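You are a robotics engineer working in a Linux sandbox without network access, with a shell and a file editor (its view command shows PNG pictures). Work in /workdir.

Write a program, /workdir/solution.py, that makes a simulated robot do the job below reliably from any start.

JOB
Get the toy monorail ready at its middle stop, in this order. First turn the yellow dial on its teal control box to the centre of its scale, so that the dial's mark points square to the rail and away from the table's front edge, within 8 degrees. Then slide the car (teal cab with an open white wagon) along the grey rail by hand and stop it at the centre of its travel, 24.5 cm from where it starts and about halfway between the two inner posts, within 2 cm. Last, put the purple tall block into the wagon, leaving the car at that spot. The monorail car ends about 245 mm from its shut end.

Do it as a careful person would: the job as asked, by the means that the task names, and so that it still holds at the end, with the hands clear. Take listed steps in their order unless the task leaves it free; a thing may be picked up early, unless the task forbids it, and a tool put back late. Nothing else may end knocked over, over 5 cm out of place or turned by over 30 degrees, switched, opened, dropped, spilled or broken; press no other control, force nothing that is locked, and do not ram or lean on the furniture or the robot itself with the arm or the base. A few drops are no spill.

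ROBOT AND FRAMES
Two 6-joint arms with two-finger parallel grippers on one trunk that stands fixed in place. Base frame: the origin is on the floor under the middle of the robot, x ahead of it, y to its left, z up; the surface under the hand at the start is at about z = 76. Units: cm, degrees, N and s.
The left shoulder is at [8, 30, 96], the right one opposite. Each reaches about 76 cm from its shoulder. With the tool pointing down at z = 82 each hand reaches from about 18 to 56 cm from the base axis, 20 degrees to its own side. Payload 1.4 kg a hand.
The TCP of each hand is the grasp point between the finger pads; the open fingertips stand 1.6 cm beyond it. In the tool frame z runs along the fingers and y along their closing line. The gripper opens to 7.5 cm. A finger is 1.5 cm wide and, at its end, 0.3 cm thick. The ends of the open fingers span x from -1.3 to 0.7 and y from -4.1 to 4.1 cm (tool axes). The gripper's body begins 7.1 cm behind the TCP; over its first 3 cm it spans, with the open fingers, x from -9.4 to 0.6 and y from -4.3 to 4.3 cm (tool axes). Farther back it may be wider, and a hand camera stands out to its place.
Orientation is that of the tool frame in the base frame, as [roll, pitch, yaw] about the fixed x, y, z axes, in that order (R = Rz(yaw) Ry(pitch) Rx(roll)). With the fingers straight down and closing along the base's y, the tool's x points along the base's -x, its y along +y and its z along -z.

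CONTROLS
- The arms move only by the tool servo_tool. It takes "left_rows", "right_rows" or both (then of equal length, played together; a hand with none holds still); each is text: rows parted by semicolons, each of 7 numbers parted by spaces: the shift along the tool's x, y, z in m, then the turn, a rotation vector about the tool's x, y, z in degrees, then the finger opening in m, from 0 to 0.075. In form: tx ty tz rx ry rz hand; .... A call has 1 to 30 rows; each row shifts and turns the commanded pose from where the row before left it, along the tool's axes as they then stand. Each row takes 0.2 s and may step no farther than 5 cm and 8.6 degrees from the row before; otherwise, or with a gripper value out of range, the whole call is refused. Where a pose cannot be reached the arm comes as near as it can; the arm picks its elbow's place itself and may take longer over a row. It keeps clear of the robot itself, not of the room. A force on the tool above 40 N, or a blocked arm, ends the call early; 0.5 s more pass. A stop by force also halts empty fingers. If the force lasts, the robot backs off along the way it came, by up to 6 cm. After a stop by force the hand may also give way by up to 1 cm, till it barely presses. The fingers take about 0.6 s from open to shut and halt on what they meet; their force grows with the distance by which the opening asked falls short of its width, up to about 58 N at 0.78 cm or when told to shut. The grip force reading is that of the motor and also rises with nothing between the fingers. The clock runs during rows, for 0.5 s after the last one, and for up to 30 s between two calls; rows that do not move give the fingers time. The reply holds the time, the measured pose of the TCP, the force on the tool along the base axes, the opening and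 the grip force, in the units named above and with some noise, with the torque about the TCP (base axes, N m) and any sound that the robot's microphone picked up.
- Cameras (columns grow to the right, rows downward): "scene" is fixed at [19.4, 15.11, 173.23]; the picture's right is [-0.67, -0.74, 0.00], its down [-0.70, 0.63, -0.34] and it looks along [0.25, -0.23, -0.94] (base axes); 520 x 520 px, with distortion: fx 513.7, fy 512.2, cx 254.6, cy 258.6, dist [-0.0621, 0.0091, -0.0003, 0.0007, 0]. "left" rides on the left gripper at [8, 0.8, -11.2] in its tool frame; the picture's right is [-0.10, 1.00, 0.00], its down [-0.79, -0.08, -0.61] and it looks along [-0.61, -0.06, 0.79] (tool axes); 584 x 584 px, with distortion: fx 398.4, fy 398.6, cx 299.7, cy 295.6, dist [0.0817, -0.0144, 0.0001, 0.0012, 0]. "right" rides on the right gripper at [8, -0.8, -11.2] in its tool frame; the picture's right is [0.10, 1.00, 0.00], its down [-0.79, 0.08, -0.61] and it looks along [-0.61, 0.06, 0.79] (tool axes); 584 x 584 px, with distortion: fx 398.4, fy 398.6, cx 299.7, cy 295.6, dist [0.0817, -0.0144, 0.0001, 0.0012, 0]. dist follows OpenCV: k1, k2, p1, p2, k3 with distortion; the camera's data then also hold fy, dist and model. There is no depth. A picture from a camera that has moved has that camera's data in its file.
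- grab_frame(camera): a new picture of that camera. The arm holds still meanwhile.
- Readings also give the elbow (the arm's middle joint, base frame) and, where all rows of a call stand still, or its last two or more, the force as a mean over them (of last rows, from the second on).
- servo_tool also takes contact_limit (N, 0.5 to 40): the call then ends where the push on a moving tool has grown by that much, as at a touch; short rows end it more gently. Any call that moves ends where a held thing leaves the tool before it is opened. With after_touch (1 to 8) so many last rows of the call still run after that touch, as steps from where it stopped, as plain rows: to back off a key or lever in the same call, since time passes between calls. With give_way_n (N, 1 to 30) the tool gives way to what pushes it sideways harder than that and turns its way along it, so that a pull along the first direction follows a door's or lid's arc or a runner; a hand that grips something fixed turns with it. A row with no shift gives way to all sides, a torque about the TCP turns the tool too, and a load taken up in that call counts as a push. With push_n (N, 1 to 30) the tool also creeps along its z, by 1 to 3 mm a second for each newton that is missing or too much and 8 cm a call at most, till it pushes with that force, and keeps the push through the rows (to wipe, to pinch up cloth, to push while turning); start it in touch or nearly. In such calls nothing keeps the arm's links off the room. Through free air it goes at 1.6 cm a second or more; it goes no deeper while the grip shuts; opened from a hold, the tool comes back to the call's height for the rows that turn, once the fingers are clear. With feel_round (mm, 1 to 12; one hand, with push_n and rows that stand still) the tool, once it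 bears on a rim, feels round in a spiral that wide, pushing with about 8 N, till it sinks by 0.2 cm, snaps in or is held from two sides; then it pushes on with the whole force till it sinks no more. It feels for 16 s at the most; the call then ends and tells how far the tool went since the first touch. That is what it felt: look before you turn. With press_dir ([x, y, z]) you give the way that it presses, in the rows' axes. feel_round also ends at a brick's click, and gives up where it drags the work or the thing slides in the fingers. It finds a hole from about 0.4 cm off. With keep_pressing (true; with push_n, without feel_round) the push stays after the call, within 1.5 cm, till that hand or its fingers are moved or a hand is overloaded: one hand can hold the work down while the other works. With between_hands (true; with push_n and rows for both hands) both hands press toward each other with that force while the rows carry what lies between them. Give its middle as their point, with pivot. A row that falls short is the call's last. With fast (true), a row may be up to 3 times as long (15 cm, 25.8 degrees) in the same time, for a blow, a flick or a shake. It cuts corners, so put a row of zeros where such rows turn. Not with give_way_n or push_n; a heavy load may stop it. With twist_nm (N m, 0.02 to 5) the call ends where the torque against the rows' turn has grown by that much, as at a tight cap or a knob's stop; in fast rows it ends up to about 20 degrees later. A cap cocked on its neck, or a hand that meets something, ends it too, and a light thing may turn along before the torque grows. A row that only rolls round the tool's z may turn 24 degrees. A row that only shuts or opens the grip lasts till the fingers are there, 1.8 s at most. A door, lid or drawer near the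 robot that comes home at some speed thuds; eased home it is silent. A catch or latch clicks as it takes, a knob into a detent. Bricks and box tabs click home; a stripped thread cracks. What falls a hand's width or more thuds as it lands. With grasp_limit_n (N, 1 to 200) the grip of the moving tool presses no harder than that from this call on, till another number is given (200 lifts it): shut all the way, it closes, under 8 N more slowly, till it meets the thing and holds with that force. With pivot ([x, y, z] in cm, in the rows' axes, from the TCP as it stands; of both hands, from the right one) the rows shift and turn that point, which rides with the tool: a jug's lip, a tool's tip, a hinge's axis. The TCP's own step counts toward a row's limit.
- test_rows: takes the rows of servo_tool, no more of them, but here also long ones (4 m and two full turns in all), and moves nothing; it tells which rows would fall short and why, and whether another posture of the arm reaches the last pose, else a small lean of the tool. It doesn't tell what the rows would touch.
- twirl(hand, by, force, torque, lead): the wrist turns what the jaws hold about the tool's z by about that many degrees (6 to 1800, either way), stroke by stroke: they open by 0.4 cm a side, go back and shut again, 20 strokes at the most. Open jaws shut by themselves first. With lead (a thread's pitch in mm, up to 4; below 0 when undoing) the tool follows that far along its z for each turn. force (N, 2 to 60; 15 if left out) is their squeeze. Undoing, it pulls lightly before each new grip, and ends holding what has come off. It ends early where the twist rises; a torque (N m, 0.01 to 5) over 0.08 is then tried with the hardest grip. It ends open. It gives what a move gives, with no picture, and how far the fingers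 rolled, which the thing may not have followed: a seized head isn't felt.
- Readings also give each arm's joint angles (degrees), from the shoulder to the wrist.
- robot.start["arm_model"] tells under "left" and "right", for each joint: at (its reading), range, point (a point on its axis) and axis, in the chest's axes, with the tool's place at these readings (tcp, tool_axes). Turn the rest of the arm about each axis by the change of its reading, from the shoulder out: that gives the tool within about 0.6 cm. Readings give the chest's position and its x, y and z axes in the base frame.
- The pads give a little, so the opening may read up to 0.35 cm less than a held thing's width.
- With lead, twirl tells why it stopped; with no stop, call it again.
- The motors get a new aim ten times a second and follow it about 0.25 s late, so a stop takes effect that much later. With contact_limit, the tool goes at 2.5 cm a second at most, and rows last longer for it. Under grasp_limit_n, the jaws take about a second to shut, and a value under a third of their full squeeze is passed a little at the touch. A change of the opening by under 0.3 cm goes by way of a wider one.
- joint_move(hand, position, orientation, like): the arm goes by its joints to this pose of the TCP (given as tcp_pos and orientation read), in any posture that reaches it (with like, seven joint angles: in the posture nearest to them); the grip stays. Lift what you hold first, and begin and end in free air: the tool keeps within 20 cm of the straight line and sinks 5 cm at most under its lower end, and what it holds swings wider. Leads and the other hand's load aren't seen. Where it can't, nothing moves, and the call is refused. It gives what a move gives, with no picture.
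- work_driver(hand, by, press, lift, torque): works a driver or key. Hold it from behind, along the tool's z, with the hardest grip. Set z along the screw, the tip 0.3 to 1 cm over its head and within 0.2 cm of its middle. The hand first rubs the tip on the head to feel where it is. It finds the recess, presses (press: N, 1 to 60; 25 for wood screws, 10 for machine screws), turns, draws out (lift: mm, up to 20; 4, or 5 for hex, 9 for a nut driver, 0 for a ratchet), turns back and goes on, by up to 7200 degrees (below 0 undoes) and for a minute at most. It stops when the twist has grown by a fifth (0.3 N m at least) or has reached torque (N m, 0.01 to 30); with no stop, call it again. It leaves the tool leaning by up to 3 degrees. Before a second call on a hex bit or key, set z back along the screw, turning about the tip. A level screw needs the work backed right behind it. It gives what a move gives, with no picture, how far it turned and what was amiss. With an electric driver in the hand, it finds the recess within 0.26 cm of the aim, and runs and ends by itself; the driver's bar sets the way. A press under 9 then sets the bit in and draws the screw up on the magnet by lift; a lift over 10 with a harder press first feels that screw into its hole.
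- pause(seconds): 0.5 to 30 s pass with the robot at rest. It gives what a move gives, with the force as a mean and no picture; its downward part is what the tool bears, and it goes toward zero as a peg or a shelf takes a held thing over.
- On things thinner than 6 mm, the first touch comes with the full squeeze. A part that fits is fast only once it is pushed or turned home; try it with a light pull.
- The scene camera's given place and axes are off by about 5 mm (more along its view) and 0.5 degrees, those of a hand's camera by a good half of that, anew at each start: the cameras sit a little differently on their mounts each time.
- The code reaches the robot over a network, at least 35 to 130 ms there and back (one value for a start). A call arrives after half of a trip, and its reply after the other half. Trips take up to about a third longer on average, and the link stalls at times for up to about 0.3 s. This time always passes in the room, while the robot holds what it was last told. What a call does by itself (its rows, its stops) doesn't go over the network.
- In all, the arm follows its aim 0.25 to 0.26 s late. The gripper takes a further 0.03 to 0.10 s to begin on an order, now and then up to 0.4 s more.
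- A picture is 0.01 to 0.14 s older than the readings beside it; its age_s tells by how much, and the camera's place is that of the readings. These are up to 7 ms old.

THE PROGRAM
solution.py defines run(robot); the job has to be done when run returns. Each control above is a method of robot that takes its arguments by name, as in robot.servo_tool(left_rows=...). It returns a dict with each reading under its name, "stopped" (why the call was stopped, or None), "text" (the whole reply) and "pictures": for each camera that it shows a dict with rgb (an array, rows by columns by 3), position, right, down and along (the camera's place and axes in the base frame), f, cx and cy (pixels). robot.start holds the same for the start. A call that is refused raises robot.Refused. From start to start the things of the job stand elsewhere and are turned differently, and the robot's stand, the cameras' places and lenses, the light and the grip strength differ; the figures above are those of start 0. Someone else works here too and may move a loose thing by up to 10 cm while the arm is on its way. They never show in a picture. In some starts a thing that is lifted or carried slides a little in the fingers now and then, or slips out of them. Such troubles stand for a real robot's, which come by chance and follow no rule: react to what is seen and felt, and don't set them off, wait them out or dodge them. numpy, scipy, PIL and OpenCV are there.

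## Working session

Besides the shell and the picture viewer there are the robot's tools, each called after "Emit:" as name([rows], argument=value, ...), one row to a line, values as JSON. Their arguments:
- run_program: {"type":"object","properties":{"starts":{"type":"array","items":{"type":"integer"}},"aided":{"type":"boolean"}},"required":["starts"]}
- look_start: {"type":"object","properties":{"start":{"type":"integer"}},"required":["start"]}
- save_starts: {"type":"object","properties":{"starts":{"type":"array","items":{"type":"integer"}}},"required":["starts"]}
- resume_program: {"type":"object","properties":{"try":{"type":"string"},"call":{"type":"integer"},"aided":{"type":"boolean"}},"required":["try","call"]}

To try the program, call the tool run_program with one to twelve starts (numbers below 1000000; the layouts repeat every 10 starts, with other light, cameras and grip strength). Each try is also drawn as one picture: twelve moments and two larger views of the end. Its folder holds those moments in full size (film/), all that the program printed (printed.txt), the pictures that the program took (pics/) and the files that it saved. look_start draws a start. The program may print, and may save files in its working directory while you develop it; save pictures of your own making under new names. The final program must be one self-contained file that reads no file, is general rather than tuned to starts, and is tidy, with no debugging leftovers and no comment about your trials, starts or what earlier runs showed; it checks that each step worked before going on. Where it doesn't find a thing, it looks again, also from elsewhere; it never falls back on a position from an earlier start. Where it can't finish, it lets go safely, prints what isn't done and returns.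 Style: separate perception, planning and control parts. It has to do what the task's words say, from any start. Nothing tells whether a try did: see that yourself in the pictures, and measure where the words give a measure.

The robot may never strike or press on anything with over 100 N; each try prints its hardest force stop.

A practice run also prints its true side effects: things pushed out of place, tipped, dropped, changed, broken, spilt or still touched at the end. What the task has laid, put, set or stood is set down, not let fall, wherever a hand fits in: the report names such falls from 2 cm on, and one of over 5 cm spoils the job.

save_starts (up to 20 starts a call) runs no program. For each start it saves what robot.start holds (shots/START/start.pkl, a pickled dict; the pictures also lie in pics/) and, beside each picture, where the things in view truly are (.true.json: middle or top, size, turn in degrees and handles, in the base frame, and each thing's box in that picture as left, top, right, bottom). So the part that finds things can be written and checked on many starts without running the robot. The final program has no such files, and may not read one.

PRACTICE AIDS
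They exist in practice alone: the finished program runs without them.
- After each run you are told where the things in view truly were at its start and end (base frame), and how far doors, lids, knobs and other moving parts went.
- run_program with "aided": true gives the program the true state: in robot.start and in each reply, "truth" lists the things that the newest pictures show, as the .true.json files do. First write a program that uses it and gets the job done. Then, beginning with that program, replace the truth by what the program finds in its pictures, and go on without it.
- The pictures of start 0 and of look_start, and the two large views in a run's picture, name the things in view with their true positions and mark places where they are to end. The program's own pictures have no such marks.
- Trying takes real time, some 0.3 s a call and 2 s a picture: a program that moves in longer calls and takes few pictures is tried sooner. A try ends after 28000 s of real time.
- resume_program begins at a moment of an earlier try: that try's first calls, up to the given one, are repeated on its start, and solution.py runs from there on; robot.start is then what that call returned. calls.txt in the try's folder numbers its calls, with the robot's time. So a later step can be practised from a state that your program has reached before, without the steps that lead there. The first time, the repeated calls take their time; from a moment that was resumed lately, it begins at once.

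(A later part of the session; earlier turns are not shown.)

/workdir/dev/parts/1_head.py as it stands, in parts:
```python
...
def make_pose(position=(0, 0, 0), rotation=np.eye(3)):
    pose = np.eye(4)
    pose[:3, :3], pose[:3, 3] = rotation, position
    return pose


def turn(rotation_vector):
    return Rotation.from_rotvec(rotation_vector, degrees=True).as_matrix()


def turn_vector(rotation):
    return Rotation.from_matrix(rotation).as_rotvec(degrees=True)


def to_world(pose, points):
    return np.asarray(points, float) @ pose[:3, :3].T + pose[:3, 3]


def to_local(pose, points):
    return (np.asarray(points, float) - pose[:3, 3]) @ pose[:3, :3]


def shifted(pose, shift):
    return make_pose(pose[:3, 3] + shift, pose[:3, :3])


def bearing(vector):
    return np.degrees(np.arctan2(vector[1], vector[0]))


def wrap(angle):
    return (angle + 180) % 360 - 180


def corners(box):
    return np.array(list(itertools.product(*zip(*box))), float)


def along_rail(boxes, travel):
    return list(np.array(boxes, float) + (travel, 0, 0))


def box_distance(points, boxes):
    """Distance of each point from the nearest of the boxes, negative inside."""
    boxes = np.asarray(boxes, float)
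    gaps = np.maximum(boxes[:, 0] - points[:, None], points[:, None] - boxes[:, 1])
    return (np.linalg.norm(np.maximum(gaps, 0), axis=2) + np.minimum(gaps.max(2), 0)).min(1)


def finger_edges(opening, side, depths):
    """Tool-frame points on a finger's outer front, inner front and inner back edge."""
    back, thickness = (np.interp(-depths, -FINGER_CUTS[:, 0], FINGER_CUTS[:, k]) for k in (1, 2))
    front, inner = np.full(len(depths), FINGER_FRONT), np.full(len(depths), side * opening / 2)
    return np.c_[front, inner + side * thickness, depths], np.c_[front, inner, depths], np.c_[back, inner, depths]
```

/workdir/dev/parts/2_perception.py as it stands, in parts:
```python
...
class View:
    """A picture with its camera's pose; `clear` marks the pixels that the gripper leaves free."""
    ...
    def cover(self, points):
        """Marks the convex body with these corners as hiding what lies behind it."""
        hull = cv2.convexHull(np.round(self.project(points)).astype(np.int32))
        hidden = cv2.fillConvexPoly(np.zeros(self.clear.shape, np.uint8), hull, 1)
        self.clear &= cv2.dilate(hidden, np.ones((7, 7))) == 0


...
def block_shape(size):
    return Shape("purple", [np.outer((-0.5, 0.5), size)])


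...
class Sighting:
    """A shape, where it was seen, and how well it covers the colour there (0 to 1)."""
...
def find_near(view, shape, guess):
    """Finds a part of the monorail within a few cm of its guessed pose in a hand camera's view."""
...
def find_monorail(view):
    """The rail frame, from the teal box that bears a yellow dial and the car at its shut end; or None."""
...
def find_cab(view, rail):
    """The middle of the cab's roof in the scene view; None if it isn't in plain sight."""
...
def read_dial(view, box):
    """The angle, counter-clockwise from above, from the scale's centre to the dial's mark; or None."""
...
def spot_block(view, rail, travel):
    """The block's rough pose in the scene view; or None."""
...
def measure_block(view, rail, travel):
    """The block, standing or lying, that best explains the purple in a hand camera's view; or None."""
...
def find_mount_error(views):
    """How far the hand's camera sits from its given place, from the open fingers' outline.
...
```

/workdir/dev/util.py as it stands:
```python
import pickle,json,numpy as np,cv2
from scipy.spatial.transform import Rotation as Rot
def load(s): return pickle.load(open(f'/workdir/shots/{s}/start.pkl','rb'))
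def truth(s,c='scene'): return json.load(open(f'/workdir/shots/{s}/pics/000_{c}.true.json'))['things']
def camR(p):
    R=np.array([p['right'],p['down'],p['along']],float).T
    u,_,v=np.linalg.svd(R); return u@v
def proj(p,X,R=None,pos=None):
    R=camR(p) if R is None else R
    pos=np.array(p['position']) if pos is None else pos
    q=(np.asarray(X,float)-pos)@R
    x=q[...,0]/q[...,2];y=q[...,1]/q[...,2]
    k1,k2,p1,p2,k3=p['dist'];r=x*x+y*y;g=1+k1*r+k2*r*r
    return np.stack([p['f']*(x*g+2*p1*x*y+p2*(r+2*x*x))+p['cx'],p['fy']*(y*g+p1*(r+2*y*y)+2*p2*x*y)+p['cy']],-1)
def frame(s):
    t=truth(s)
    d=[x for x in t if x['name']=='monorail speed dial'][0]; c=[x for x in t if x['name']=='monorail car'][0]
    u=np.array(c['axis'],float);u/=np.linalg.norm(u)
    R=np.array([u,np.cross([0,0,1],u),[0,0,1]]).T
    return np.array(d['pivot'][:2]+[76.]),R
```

```bash
cd /workdir/dev/parts && cat > 3_planning.py <<'E'
# ---------------------------------------------------------------------------------------------------
# Planning
# ---------------------------------------------------------------------------------------------------

POINTING_DOWN = np.diag([-1.0, 1.0, -1.0])
PINCH_POINT = np.array([0, 0, 0.7])
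FINGERTIP = np.array([FINGER_FRONT, 0, FINGER_CUTS[0, 0]])
# Balls (x, y, z, radius in the tool frame) round the hand's camera and the corners of its body.
HAND_BALLS = np.array([(9.4, 0, -13, 2.4), (8, 0, -11.2, 2.0), *itertools.product((0.6, -9.4), (-5, 0, 5), [-7.1], [1])])
# Room left at the lower and upper end of each joint's range; the elbow's keeps it from straightening.
JOINT_RESERVE = np.array([(5, 5), (5, 5), (36, 5), (4, 4), (8, 8), (6, 6)])
CRUISE_HEIGHT = TABLE_HEIGHT + 15
DIAL_OPENING = 2 * DIAL_RADIUS + 2.2
PICK_PLAY, RELEASE_PLAY = 2.0, 0.7


class Kinematics:
    """One arm's joints, in the frame of its readings."""

    def __init__(self, model, chest):
        self.moving = np.linalg.norm(model["axis"], axis=1) > 0.5
        self.rest, self.limits, points, axes = (np.array(model[key], float)[self.moving]
                                                for key in ("at", "range", "point", "axis"))
        self.points, self.axes = to_world(chest, points), axes @ chest[:3, :3].T
        self.rest_pose = chest @ make_pose(model["tcp"], Rotation.from_matrix(model["tool_axes"]).inv().as_matrix())

    def forward(self, joints):
        """The tool's pose, and how it shifts and turns for a degree of each joint."""
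        link, points, axes = np.eye(4), [], []
        for point, axis, rotation in zip(self.points, self.axes, turn(self.axes * np.c_[joints - self.rest])):
            points.append(to_world(link, point))
            axes.append(link[:3, :3] @ axis)
            link = link @ make_pose(point - rotation @ point, rotation)
        tool = link @ self.rest_pose
        return tool, np.hstack([np.radians(np.cross(axes, tool[:3, 3] - points)), axes]).T

    def solve(self, pose, reserve=1.0):
        """Joint angles for this pose of the tool, or None if it is out of reach."""
        low, high = (self.limits + reserve * JOINT_RESERVE * (1, -1)).T
        weight = np.array([1, 1, 1, 0.3, 0.3, 0.3])
        joints = self.rest.copy()
        joints[0] = np.sign(self.axes[0, 2]) * self.outward(pose[:3, 3])
        for _ in range(20):
            tool, jacobian = self.forward(joints)
            error = weight * np.r_[pose[:3, 3] - tool[:3, 3], turn_vector(pose[:3, :3] @ tool[:3, :3].T)]
            if np.linalg.norm(error) < 0.02:
                return joints
            step = np.linalg.lstsq(jacobian * weight[:, None], error, rcond=None)[0]
            joints = np.clip(joints + step * min(1, 25 / np.abs(step).max()), low, high)
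        return None

    def outward(self, point):
        return bearing(point - self.points[0])


@dataclass
class Site:
    """Where the monorail stands, and how far its car is from the shut end."""
    rail: np.ndarray
    travel: float = 0.0

    @property
    def car(self):
        return self.rail @ make_pose((self.travel, 0, 0))

    @property
    def facing(self):
        """The bearing square to the rail and away from the table's front edge."""
        return bearing(-self.rail[:3, 1])

    def clearance(self, tool, opening):
        """The gap between the hand and the table or the monorail."""
        fingers = np.vstack([edge for side in (-1, 1) for edge in finger_edges(opening, side, np.linspace(1.6, -7, 23))])
        balls = np.vstack([np.c_[fingers, np.zeros(len(fingers))], HAND_BALLS])
        solids = [TABLE, CONTROL_BOX, RAIL, BUFFER, *POSTS, *FEET, *along_rail([CHASSIS, CAB, *WAGON_WALLS], self.travel)]
        return np.min(box_distance(to_local(self.rail, to_world(tool, balls[:, :3])), solids) - balls[:, 3])


def attitude(heading, tilt):
    """The tool with its closing line level and its fingers leaning from straight down toward a heading."""
    return turn(heading * UP) @ turn((0, -tilt, 0)) @ POINTING_DOWN


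def tool_at(point, rotation, tool_point=PINCH_POINT):
    return make_pose(point - rotation @ tool_point, rotation)


def swung(pose, centre, angle):
    """The pose turned about the upright through a point."""
    return make_pose(centre, turn(angle * UP)) @ make_pose(-centre) @ pose


def workable(arm, site, tool, opening, headroom):
    """Whether the hand is free at this pose, and reaches both it and the one so much higher."""
    return site.clearance(tool, opening) > 0.15 and arm.reaches(tool) and arm.reaches(shifted(tool, headroom * UP))


def plan_park(arm):
    """A pose drawn in beside the shoulder, out of the scene camera's and the other arm's way."""
    shoulder = arm.kinematics.points[0]
    heading = 60 * np.sign(shoulder[1])
    return make_pose(shoulder + turn(heading * UP) @ (20, 0, 4), attitude(heading, 0))


def plan_dial_grip(arms, site):
    """The arm and the pose in the middle of its turn of the dial; or None."""
    knob = to_world(site.rail, (DIAL_TOP - 0.3) * UP)
    arms = sorted(arms, key=lambda arm: np.linalg.norm(arm.kinematics.points[0] - knob))
    stances = sorted(itertools.product(range(-90, 91, 15), range(5, 61, 5)), key=lambda s: abs(s[0]) / 3 + abs(s[1] - 15))
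    for (skew, tilt), arm in itertools.product(stances, arms):
        grip = tool_at(knob, attitude(site.facing + skew, tilt))
        if all(workable(arm, site, swung(grip, knob, angle), DIAL_OPENING, 7) for angle in (-32, 0, 32)):
            return arm, grip
    return None


def plan_push(arm, site, travel, forward, gap=0.5):
    """The pose of the shut fingers at the wagon's rear wall, with the car at this travel; or None.

    They stand behind the wall to push forward, above the buffer while it is near, and inside it to push back.
    """
    if forward:
        along, height = WAGON[0][0] - gap, np.interp(travel, (2, 4), (8.1, 7.3))
    else:
        along, height = WAGON_HOLD[0][0] + gap, 8.1
    moved_on = Site(site.rail, travel + (0.8 if forward else -0.8))
    stances = sorted(itertools.product(range(-90, 91, 10), range(10, 73, 3)), key=lambda s: abs(s[0]) / 3 + abs(s[1] - 25))
    for skew, tilt in stances:
        tip = to_world(site.rail, (travel + along, -1.2 * np.sin(np.radians(tilt)), height))
        tool = tool_at(tip, attitude(site.facing + skew, tilt), FINGERTIP)
        if workable(arm, moved_on, tool, 0, 4):
            return tool
    return None


def plan_stops(travel):
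    """The places on the way to the goal at which the car is measured anew."""
    way = GOAL_TRAVEL - travel
    lengths = [abs(way)] if abs(way) < 8 else [2, *np.linspace(4, abs(way) - 2, 2 + int(abs(way) // 10)), abs(way)]
    return travel + np.sign(way) * np.array(lengths)


def lean_of(pose):
    """The angle by which a block's foot is off level."""
    return np.degrees(np.arccos(min(1, np.abs(pose[2, :3]).max())))


def seat_pose(site, rotation, held):
    """The tool pose of this rotation that stands the held block on the middle of the wagon's floor."""
    ends = to_world(make_pose(rotation=rotation) @ held.pose, corners(held.shape.boxes[0]))
    ends = ends[np.argsort(ends[:, 2])]
    foot = 0.75 * ends[:4].mean(0) + 0.25 * ends[4:].mean(0)
    floor = to_world(site.car, (np.mean(WAGON_HOLD, 0)[0], 0, WAGON_HOLD[0][2]))
    return make_pose(floor - (*foot[:2], ends[0, 2]), rotation)


def plan_seat(arm, site, held):
    """The tool's rotation that sets the held block down most upright and with most room round it; or None."""
    def cost(rotation):
        block = make_pose(rotation=site.rail[:3, :3].T @ rotation) @ held.pose
        extent = np.abs(block[:2, :3]) @ (held.shape.size * (1, 1, 0.6))
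        room = np.min(np.ptp(WAGON_HOLD, axis=0)[:2] - extent) / 2
        return 0.04 * lean_of(block) - min(room, 0.8) + 0.5 * (1 - abs(rotation[:, 1] @ site.rail[:3, 0]))

    rotations = [attitude(site.facing + skew, tilt) for skew in range(-90, 91, 5) for tilt in np.arange(0, 75, 2.5)]
    for rotation in sorted(rotations, key=cost):
        seat = seat_pose(site, rotation, held)
        if workable(arm, site, seat, held.shape.size[1] + RELEASE_PLAY, 3.5):
            return rotation
    return None


def grip_on(block, quarter, tilt):
    """A pose that pinches the block's upper part, and the block as it then lies in the tool frame."""
    size = block.shape.size[[1, 0, 2]] if quarter % 2 else block.shape.size
    faced = block.pose @ make_pose(rotation=turn(90 * quarter * UP))
    pinch = to_world(faced, (max(size[2] - 1.1, 1.5) - size[2] / 2) * UP)
    tool = tool_at(pinch, attitude(bearing(faced[:3, 0]), tilt))
    return tool, Sighting(block_shape(size), np.linalg.inv(tool) @ faced)


def plan_pick(arm, site, block):
    """The grip (see `grip_on`) on the block, leaning as the hand will have to at the wagon; or None."""
    wagon = to_world(site.car, np.mean(WAGON_HOLD, 0) + UP)
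    at_wagon = next((tilt for tilt in range(20, 75, 5)
                     if workable(arm, site, tool_at(wagon, attitude(site.facing, tilt)), 2, 3.5)), 75)

    def cost(choice):
        heading = bearing(block.pose[:3, 0]) + 90 * choice[0]
        return abs(choice[1] - at_wagon) + 0.1 * abs(wrap(heading - arm.kinematics.outward(block.pose[:3, 3])))

    for choice in sorted(itertools.product(range(4), range(0, 71, 5)), key=cost):
        tool, held = grip_on(block, *choice)
        if workable(arm, site, tool, held.shape.size[1] + PICK_PLAY, 5):
            return tool, held
    return None


def plan_lookout(arm, point):
    """A pose from which the hand's camera looks down on this point as steeply as it can; or None."""
    for tilt, distance in itertools.product(range(0, 61, 10), (12, 15)):
        tool = tool_at(point, attitude(arm.kinematics.outward(point), tilt), (-2, 0, distance))
        if tool[2, 3] > CRUISE_HEIGHT - 2.5 and arm.reaches(tool):
            return tool
    return None


def straight_path(start, end, step):
    """Poses at even steps along the straight line, without the first."""
    rotation = turn_vector(end[:3, :3] @ start[:3, :3].T)
    shift = end[:3, 3] - start[:3, 3]
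    count = int(np.ceil(max(1, np.linalg.norm(shift) / step, np.linalg.norm(rotation) / min(7.5, 4 * step))))
    return [make_pose(start[:3, 3] + part * shift, turn(part * rotation) @ start[:3, :3])
            for part in np.arange(1, count + 1) / count]


E
cat > 4_control.py <<'E'
# ---------------------------------------------------------------------------------------------------
# Control
# ---------------------------------------------------------------------------------------------------

TOUCH_LIMIT = 22
DIAL_SQUEEZE, BLOCK_SQUEEZE = 25, 30


class Setback(Exception):
    """An attempt went wrong in a way that another attempt may mend."""


class Arm:
    """Moves one hand. Its poses are true ones: the readings, corrected by what its camera last saw."""

    def __init__(self, robot, side):
        self.robot, self.side, self.reply = robot, side, robot.start
        chest = make_pose(robot.start["chest position"], np.transpose(robot.start["chest axes"]))
        self.kinematics = Kinematics(robot.start["arm_model"][side], chest)
        self.offset, self.lean, self.mount_error = np.zeros(3), np.eye(3), None
        self.opening = FULLY_OPEN
        self.carrying = False
        self.first_view = View(robot.start["pictures"][side], np.linalg.inv(self.reading))

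    @property
    def reading(self):
        rotation = Rotation.from_euler("xyz", self.reply[f"{self.side}_orientation"], degrees=True)
        return make_pose(self.reply[f"{self.side}_tcp_pos"], rotation.as_matrix())

    @property
    def pose(self):
        return make_pose(self.reading[:3, 3] + self.offset, self.lean @ self.reading[:3, :3])

    @property
    def width(self):
        return self.reply[f"{self.side}_width"]

    def as_read(self, pose):
        return make_pose(pose[:3, 3] - self.offset, self.lean.T @ pose[:3, :3])

    def reaches(self, pose):
        return self.kinematics.solve(self.as_read(pose)) is not None

    def look(self):
        """A view from the hand's camera; the first one with open fingers also finds how the camera sits."""
        picture = self.robot.grab_frame(camera=self.side)["pictures"][self.side]
        to_tool = np.linalg.inv(self.reading)
        if self.mount_error is None:
            self.mount_error = find_mount_error([View(picture, to_tool), self.first_view])
        view = View(picture, self.pose @ make_pose(self.mount_error) @ to_tool)
        for side in (-1, 1):
            view.cover(to_world(self.pose, np.vstack(finger_edges(self.width, side, FINGER_CUTS[:, 0]))))
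        view.cover(to_world(self.pose, corners(((-9.4, -4.3, -10), (0.6, 4.3, -7.1)))))
        return view

    def relocate(self, seen, true):
        """Corrects the hand's pose so that a thing seen at one pose comes to lie at its true one."""
        pose = true @ np.linalg.inv(seen) @ self.pose
        offset, lean = pose[:3, 3] - self.reading[:3, 3], pose[:3, :3] @ self.reading[:3, :3].T
        if np.linalg.norm(offset) > 5 or np.linalg.norm(turn_vector(lean)) > 14:
            raise Setback("the hand's camera disagrees with the arm's readings")
        self.offset, self.lean = offset, lean

    def _play(self, path, **options):
        """Sends poses, given as read, as rows of steps."""
        rows = []
        for start, end in zip([self.reading, *path], path):
            step = np.linalg.inv(start) @ end
            rows.append(" ".join(f"{v:.5f}" for v in (*step[:3, 3] / 100, *turn_vector(step[:3, :3]), self.opening / 100)))
        for first in range(0, len(rows), 30):
            self.reply = self.robot.servo_tool(**{f"{self.side}_rows": "; ".join(rows[first:first + 30])}, **options)
            if self.carrying and (self.reply["stopped"] or self.width < min(BLOCK_STANDING) - 0.6):
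                stopped, self.reply = self.reply["stopped"], self.robot.pause(seconds=1)
                self.carrying = self.width > min(BLOCK_STANDING) - 0.6
                raise Setback(stopped if self.carrying else "the block slipped out of the fingers")
            if self.reply["stopped"]:
                raise Setback(self.reply["stopped"])

    def move(self, *poses, step=2.0, gently=False):
        """Goes through the poses on straight lines; gently, it goes slowly and stops if it meets something."""
        path = [self.reading]
        for pose in poses:
            path += straight_path(path[-1], self.as_read(pose), 1.0 if gently else step)
        self._play(path[1:], **({"contact_limit": TOUCH_LIMIT} if gently else {}))

    def settle(self, pose, within=0.12, tries=4, gently=False):
        """Goes to the pose and takes up what the soft joints leave undone."""
        for _ in range(tries):
            self.move(pose, gently=gently)
            if np.linalg.norm(self.pose[:3, 3] - pose[:3, 3]) < within:
                break

    def lower(self, pose):
        """Comes down on a pose in stages, so that the joints' lag is put right before the last stretch."""
        for height in (1.6, 0.6):
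            if self.pose[2, 3] - pose[2, 3] > height + 0.4:
                self.settle(shifted(pose, height * UP), within=0.2, tries=2, gently=True)
        self.settle(pose, within=0.15, tries=2, gently=True)

    def _overhead(self, pose):
        """The highest pose within reach straight above this one, up to the cruising height."""
        raised = (shifted(pose, lift * UP) for lift in np.arange(CRUISE_HEIGHT - pose[2, 3], 0, -1))
        return next((high for high in raised if self.kinematics.solve(self.as_read(high), 0.7) is not None), pose)

    def rise(self):
        if self.pose[2, 3] < CRUISE_HEIGHT - 1:
            self.move(self._overhead(self.pose))

    def travel(self, pose):
        """Goes up, across by the joints, and down to a pose in free air."""
        goal = self.kinematics.solve(self.as_read(self._overhead(pose)), 0.6)
        if goal is None:
            raise Setback("the pose is out of reach")
        self.rise()
        joints = np.array(self.reply[f"{self.side}_joint angles"])[self.kinematics.moving]
        path = [self.reading]
        for part in np.linspace(0, 1, 2 + int(np.abs(goal - joints).max() / 5))[1:]:
            path += straight_path(path[-1], self.kinematics.forward(joints + part * (goal - joints))[0], 4.5)
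        self._play(path[1:])
        self.settle(pose, within=0.5, tries=2)

    def park(self):
        if np.linalg.norm(self.pose[:3, 3] - plan_park(self)[:3, 3]) > 3:
            self.travel(plan_park(self))

    def set_fingers(self, opening, squeeze=None):
        if opening != self.opening:
            self.opening = opening
            self._play([self.reading] * 3, **({"grasp_limit_n": squeeze} if squeeze else {}))


E
cat > 5_job.py <<'E'
# ---------------------------------------------------------------------------------------------------
# The job's steps
# ---------------------------------------------------------------------------------------------------

def required(value, complaint):
    if value is None:
        raise Setback(complaint)
    return value


class Job:
    def __init__(self, robot):
        self.robot = robot
        self.arms = [Arm(robot, "left"), Arm(robot, "right")]
        self.site = None
        self.held = self.taken_from = None

    def scene(self):
        return View(self.robot.grab_frame(camera="scene")["pictures"]["scene"])

    def make_room(self, working=None):
        for arm in self.arms:
            if arm is not working:
                arm.park()

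    def persist(self, step, tries):
        """Repeats a step, which checks its own result, till it passes."""
        for attempt in range(1, tries + 1):
            try:
                return step()
            except (Setback, self.robot.Refused) as setback:
                print(f"{step.__name__}, attempt {attempt}: {setback}")
        raise Unfinished

    def survey(self):
        self.make_room()
        self.site = Site(required(find_monorail(self.scene()), "the monorail is not in sight"))

    # The dial

    def sight_dial(self, arm):
        """Corrects the arm by the control box and gives the dial's angle."""
        view = arm.look()
        box = find_near(view, BOX_SHAPE, self.site.rail)
        if box.match < 0.7:
            raise Setback("the control box is not in sight")
        arm.relocate(box.pose, self.site.rail)
        return read_dial(view, box.pose)

    def centre_dial(self):
        arm, grip = required(plan_dial_grip(self.arms, self.site), "the dial is out of reach")
        lookout = shifted(grip, 6 * UP)
        arm.set_fingers(FULLY_OPEN)
        self.make_room(arm)
        arm.travel(shifted(lookout, UP))
        self.sight_dial(arm)
        for turns in range(5):
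            arm.settle(lookout, within=0.4)
            angle = required(self.sight_dial(arm), "the dial's mark is not in sight")
            if abs(angle) < (DIAL_AIM if turns < 3 else DIAL_TOLERANCE - 2):
                print(f"The dial stands {angle:.1f} degrees from the centre of its scale.")
                return
            self.turn_dial(arm, grip, angle)
        raise Setback("the dial does not stay at its centre")

    def turn_dial(self, arm, grip, angle):
        axis = self.site.rail[:3, 3]
        start = swung(grip, axis, angle / 2)
        arm.set_fingers(DIAL_OPENING)
        arm.move(shifted(start, 3 * UP))
        arm.lower(start)
        arm.set_fingers(0, DIAL_SQUEEZE)
        if abs(arm.width - 2 * DIAL_RADIUS) > 0.6:
            raise Setback("the fingers missed the dial")
        arm.move(*(swung(arm.pose, axis, -part * angle) for part in np.linspace(0, 1, 3 + int(abs(angle) / 3))[1:]))
        arm.set_fingers(FULLY_OPEN)
        arm.move(shifted(arm.pose, 3 * UP))

    # The car

    def sight_car(self, arm, moved=False):
        """Corrects the arm by the car or, along the rail if the car may have moved, the car by the arm."""
        car = find_near(arm.look(), CAR_SHAPE, self.site.car)
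        if car.match < 0.6:
            raise Setback("the car is not in sight")
        if moved:
            wall = (WAGON[0][0], 0, WAGON[1][2])
            self.site.travel = to_local(self.site.rail, to_world(car.pose, wall))[0] - wall[0]
        arm.relocate(car.pose, self.site.car)

    def survey_car(self):
        """Measures the car's travel from above; if the car is hidden there, the hand's measure stands."""
        self.make_room()
        view = self.scene()
        cab = find_cab(view, self.site.rail)
        if cab is not None:
            self.site.travel = to_local(self.site.rail, cab)[0] - np.mean(CAB, 0)[0]
        return view

    def slide_car(self):
        for strokes in range(5):
            self.survey_car()
            if abs(self.site.travel - GOAL_TRAVEL) < (TRAVEL_AIM if strokes < 2 else TRAVEL_TOLERANCE - 0.5):
                print(f"The car stands {self.site.travel:.1f} cm from its shut end.")
                return
            self.push_car()
        raise Setback("the car does not stay at its stop")

    def push_car(self):
        site = self.site
        forward, stops = site.travel < GOAL_TRAVEL, plan_stops(site.travel)
        way = site.rail[:3, 0] * (1 if forward else -1)
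        arms = sorted(self.arms, key=lambda arm: plan_push(arm, site, GOAL_TRAVEL, forward) is None)
        arm = required(next((arm for arm in arms if plan_push(arm, site, site.travel, forward, 1.2) is not None), None),
                       "the car is out of reach")
        start = plan_push(arm, site, site.travel, forward, 1.2)
        arm.set_fingers(FULLY_OPEN)
        arm.travel(shifted(start, 5 * UP) @ make_pose((0, 0, -2)))
        self.sight_car(arm)
        arm.set_fingers(0.1)
        arm.settle(shifted(start, 2.5 * UP), within=0.3)
        self.sight_car(arm)
        arm.lower(start)
        gap = 0.5
        for stop in stops:
            pose = plan_push(arm, site, stop, forward, gap)
            if pose is None:
                break
            arm.move(pose, gently=True)
            site.travel = stop + (arm.pose - pose)[:3, 3] @ site.rail[:3, 0]
            expected = site.travel
            self.sight_car(arm, moved=True)
            lead = (site.travel - expected) * (1 if forward else -1)
            if lead < -1:
                raise Setback("the car did not follow the fingers")
            gap = np.clip(gap + lead, 0, 1.5)
        arm.move(shifted(arm.pose, -way))

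    # The block

    def in_wagon(self, block):
        return box_distance(to_local(self.site.car, [block.pose[:3, 3]]), [WAGON_HOLD])[0] < 0.5

    def carrier(self):
        """The arm that is nearest to the wagon."""
        wagon = to_world(self.site.car, np.mean(WAGON, 0))
        return min(self.arms, key=lambda arm: np.linalg.norm(arm.kinematics.points[0] - wagon))

    def sight_block(self, arm):
        return measure_block(arm.look(), self.site.rail, self.site.travel)

    def seek_block(self, arm):
        """Looks where the scene camera sees the block, then over the table along the rail."""
        spotted = spot_block(self.survey_car(), self.site.rail, self.site.travel)
        places = [spotted.pose[:3, 3]] if spotted else []
        places += list(to_world(self.site.car, [(x, y, 1.5) for y in (9, -2) for x in (13, 28, -2, -17)]))
        arm.set_fingers(FULLY_OPEN)
        for place in places:
            lookout = plan_lookout(arm, place)
            if lookout is not None:
                arm.travel(lookout)
                block = self.sight_block(arm)
                if block:
                    return block
        raise Setback("the purple block is not in sight")

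    def pick_block(self, arm, block):
        """Follows the block till it stands still between the fingers, and lifts it."""
        for _ in range(4):
            grip, held = required(plan_pick(arm, self.site, block), "the block is out of reach")
            arm.travel(shifted(grip, 5 * UP))
            planned, block = block, required(self.sight_block(arm), "the block is no longer there")
            if np.linalg.norm((block.pose - planned.pose)[:2, 3]) < 1.5:
                break
        grip, held = required(plan_pick(arm, self.site, block), "the block is out of reach")
        arm.set_fingers(held.shape.size[1] + PICK_PLAY)
        arm.move(shifted(grip, 4 * UP))
        arm.lower(grip)
        arm.set_fingers(0, BLOCK_SQUEEZE)
        if abs(arm.width - held.shape.size[1]) > 0.5:
            arm.set_fingers(held.shape.size[1] + PICK_PLAY)
            raise Setback("the fingers missed the block")
        self.held, self.taken_from, arm.carrying = held, grip, True
        arm.move(shifted(grip, 4 * UP))

    def sight_load(self, arm):
        """Measures how the block lies in the fingers."""
        view = arm.look()
        view.clear[:] = True
        block = fit(view, self.held.shape, arm.pose @ self.held.pose, SLACK_HELD)
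        if block.match > 0.7:
            self.held = Sighting(block.shape, np.linalg.inv(arm.pose) @ block.pose, block.match)

    def place_block(self, arm):
        site = self.site
        self.sight_load(arm)
        rotation = required(plan_seat(arm, site, self.held), "the wagon is out of reach")
        above = shifted(seat_pose(site, rotation, self.held), 4 * UP)
        before = shifted(above, 7 * site.rail[:3, 1])
        arm.move(before, above)
        for height in (3.0, 2.2):
            self.sight_car(arm)
            self.sight_load(arm)
            arm.settle(shifted(seat_pose(site, rotation, self.held), height * UP), gently=True)
        arm.lower(seat_pose(site, rotation, self.held))
        self.sight_car(arm)
        self.sight_load(arm)
        arm.carrying = False
        arm.set_fingers(arm.width + RELEASE_PLAY)
        arm.move(shifted(arm.pose, 3.5 * UP), gently=True)

    def load_block(self):
        arm = self.carrier()
        if not arm.carrying:
            block = self.seek_block(arm)
            if self.in_wagon(block):
                return
            self.pick_block(arm, block)
        self.place_block(arm)
        arm.set_fingers(FULLY_OPEN)
        self.sight_car(arm, moved=True)
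        if not self.in_wagon(required(self.sight_block(arm), "the block is not in sight")):
            raise Setback("the block is not in the wagon")
        self.survey_car()
        print(f"The block is in the wagon, and the car {self.site.travel:.1f} cm from its shut end.")


def run(robot):
    job = Job(robot)
    steps = [(job.survey, 3, "finding the monorail"), (job.centre_dial, 3, "centring the dial"),
             (job.slide_car, 3, "sliding the car to its stop"), (job.load_block, 6, "loading the block")]
    try:
        while steps:
            job.persist(*steps[0][:2])
            steps.pop(0)
    except Unfinished:
        print("Not done:", ", ".join(name for _, _, name in steps))
E
cd /workdir && cat > dev/rec.py <<'E'


import pickle as _pk, time as _tm
class _Rec:
    def __init__(s,r): s._r=r; s.start=r.start; s.Refused=r.Refused; s.log=[('start',{},r.start)]
    def __getattr__(s,n):
        def f(**k):
            try: o=getattr(s._r,n)(**k)
            except s.Refused as e: s.log.append((n,k,str(e))); raise
            s.log.append((n,k,o)); return o
        return f
_run=run
def run(robot):
    r=_Rec(robot)
    try: _run(r)
    finally: _pk.dump(r.log,open('log.pkl','wb')); print('cpu',round(_tm.process_time()))
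E
cat > dev/build.sh <<'E'
#!/bin/bash
cd /workdir; cat dev/parts/*.py > dev/clean.py; cat dev/clean.py "$@" > solution.py; python3 -c "import ast;ast.parse(open('solution.py').read())"
E
chmod +x dev/build.sh; dev/build.sh dev/rec.py; cat > dev/t4.py <<'E'
import sys,time;sys.path.insert(0,'dev')
from util import load,truth,frame
from clean import *
np.set_printoptions(precision=1,suppress=True,linewidth=200)
def ht(R): return None if R is None else np.array([bearing(R[:3,1])-90,np.degrees(np.arccos(-R[2,2]))])
class Rb:pass
if __name__=='__main__':
 for s in range(10):
    r=Rb();r.start=load(s);arms=[Arm(r,'left'),Arm(r,'right')];site=Site(make_pose(*frame(s)));t=time.time()
    a,g=plan_dial_grip(arms,site);L=arms[0]
    print(s,a.side,ht(g),'push',ht(plan_push(L,site,0,True)),ht(plan_push(L,site,24.5,True)),'back',ht(plan_push(L,site,26.5,False)),end=' ')
    site.travel=24.5;tb=[x for x in truth(s) if 'block' in x['name']][0]
    b=Sighting(block_shape(BLOCK_STANDING),make_pose(tb['centre'],turn(tb['yaw']*UP)))
    g,h=plan_pick(L,site,b);print('look',ht(plan_lookout(L,b.pose[:3,3])),'pick',ht(g),h.shape.size,'seat',ht(plan_seat(L,site,h)),round(time.time()-t,1),L.reaches(plan_park(L)))
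E
python3 dev/t4.py
```

```text
0 right [-45.  15.] push [-45.  34.] [-45.  46.] back [-45.  49.] look [-14.8  10. ] pick [28. 50.] [2. 3. 3.] seat [-45.  50.] 0.7 True
1 right [-45.  15.] push [-45.  46.] [-45.  52.] back [-45.  55.] look [-24.3  20. ] pick [-7. 55.] [3. 2. 3.] seat [-45.  55.] 1.2 True
2 right [-45.  15.] push [-45.  46.] [-35.  61.] back [-45.  70.] look [-6.9 30. ] pick [-1. 70.] [2. 3. 3.] seat [-45.  70.] 1.8 True
3 right [-45.  15.] push [-45.  34.] [-45.  46.] back [-45.  49.] look [-11.2  10. ] pick [ 3. 50.] [3. 2. 3.] seat [-45.  50.] 0.7 True
4 right [-45.  15.] push [-45.  46.] [-45.  58.] back [-45.  61.] look [-16.1  20. ] pick [12. 60.] [3. 2. 3.] seat [-45.  60.] 1.5 True
5 left [ 0. 15.] push [ 0. 25.] [ 0. 25.] back [ 0. 25.] look [33.1  0. ] pick [74. 20.] [3. 2. 3.] seat [ 0. 20.] 0.0 True
6 left [ 0. 15.] push [ 0. 25.] [ 0. 25.] back [ 0. 25.] look [37.  0.] pick [44. 20.] [3. 2. 3.] seat [ 0. 20.] 0.0 True
7 right [-45.  15.] push [-45.  34.] [-45.  52.] back [-45.  58.] look [-13.5  20. ] pick [-56.  55.] [3. 2. 3.] seat [-45.  55.] 1.1 True
8 right [-45.  15.] push [-45.  34.] [-45.  46.] back [-45.  49.] look [-16.  20.] pick [ 2. 50.] [2. 3. 3.] seat [-45.  50.] 0.7 True
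9 right [-45.  15.] push [-45.  34.] [-45.  46.] back [-45.  49.] look [-13.8  10. ] pick [-34.  50.] [2. 3. 3.] seat [-45.  50.] 0.7 True
```

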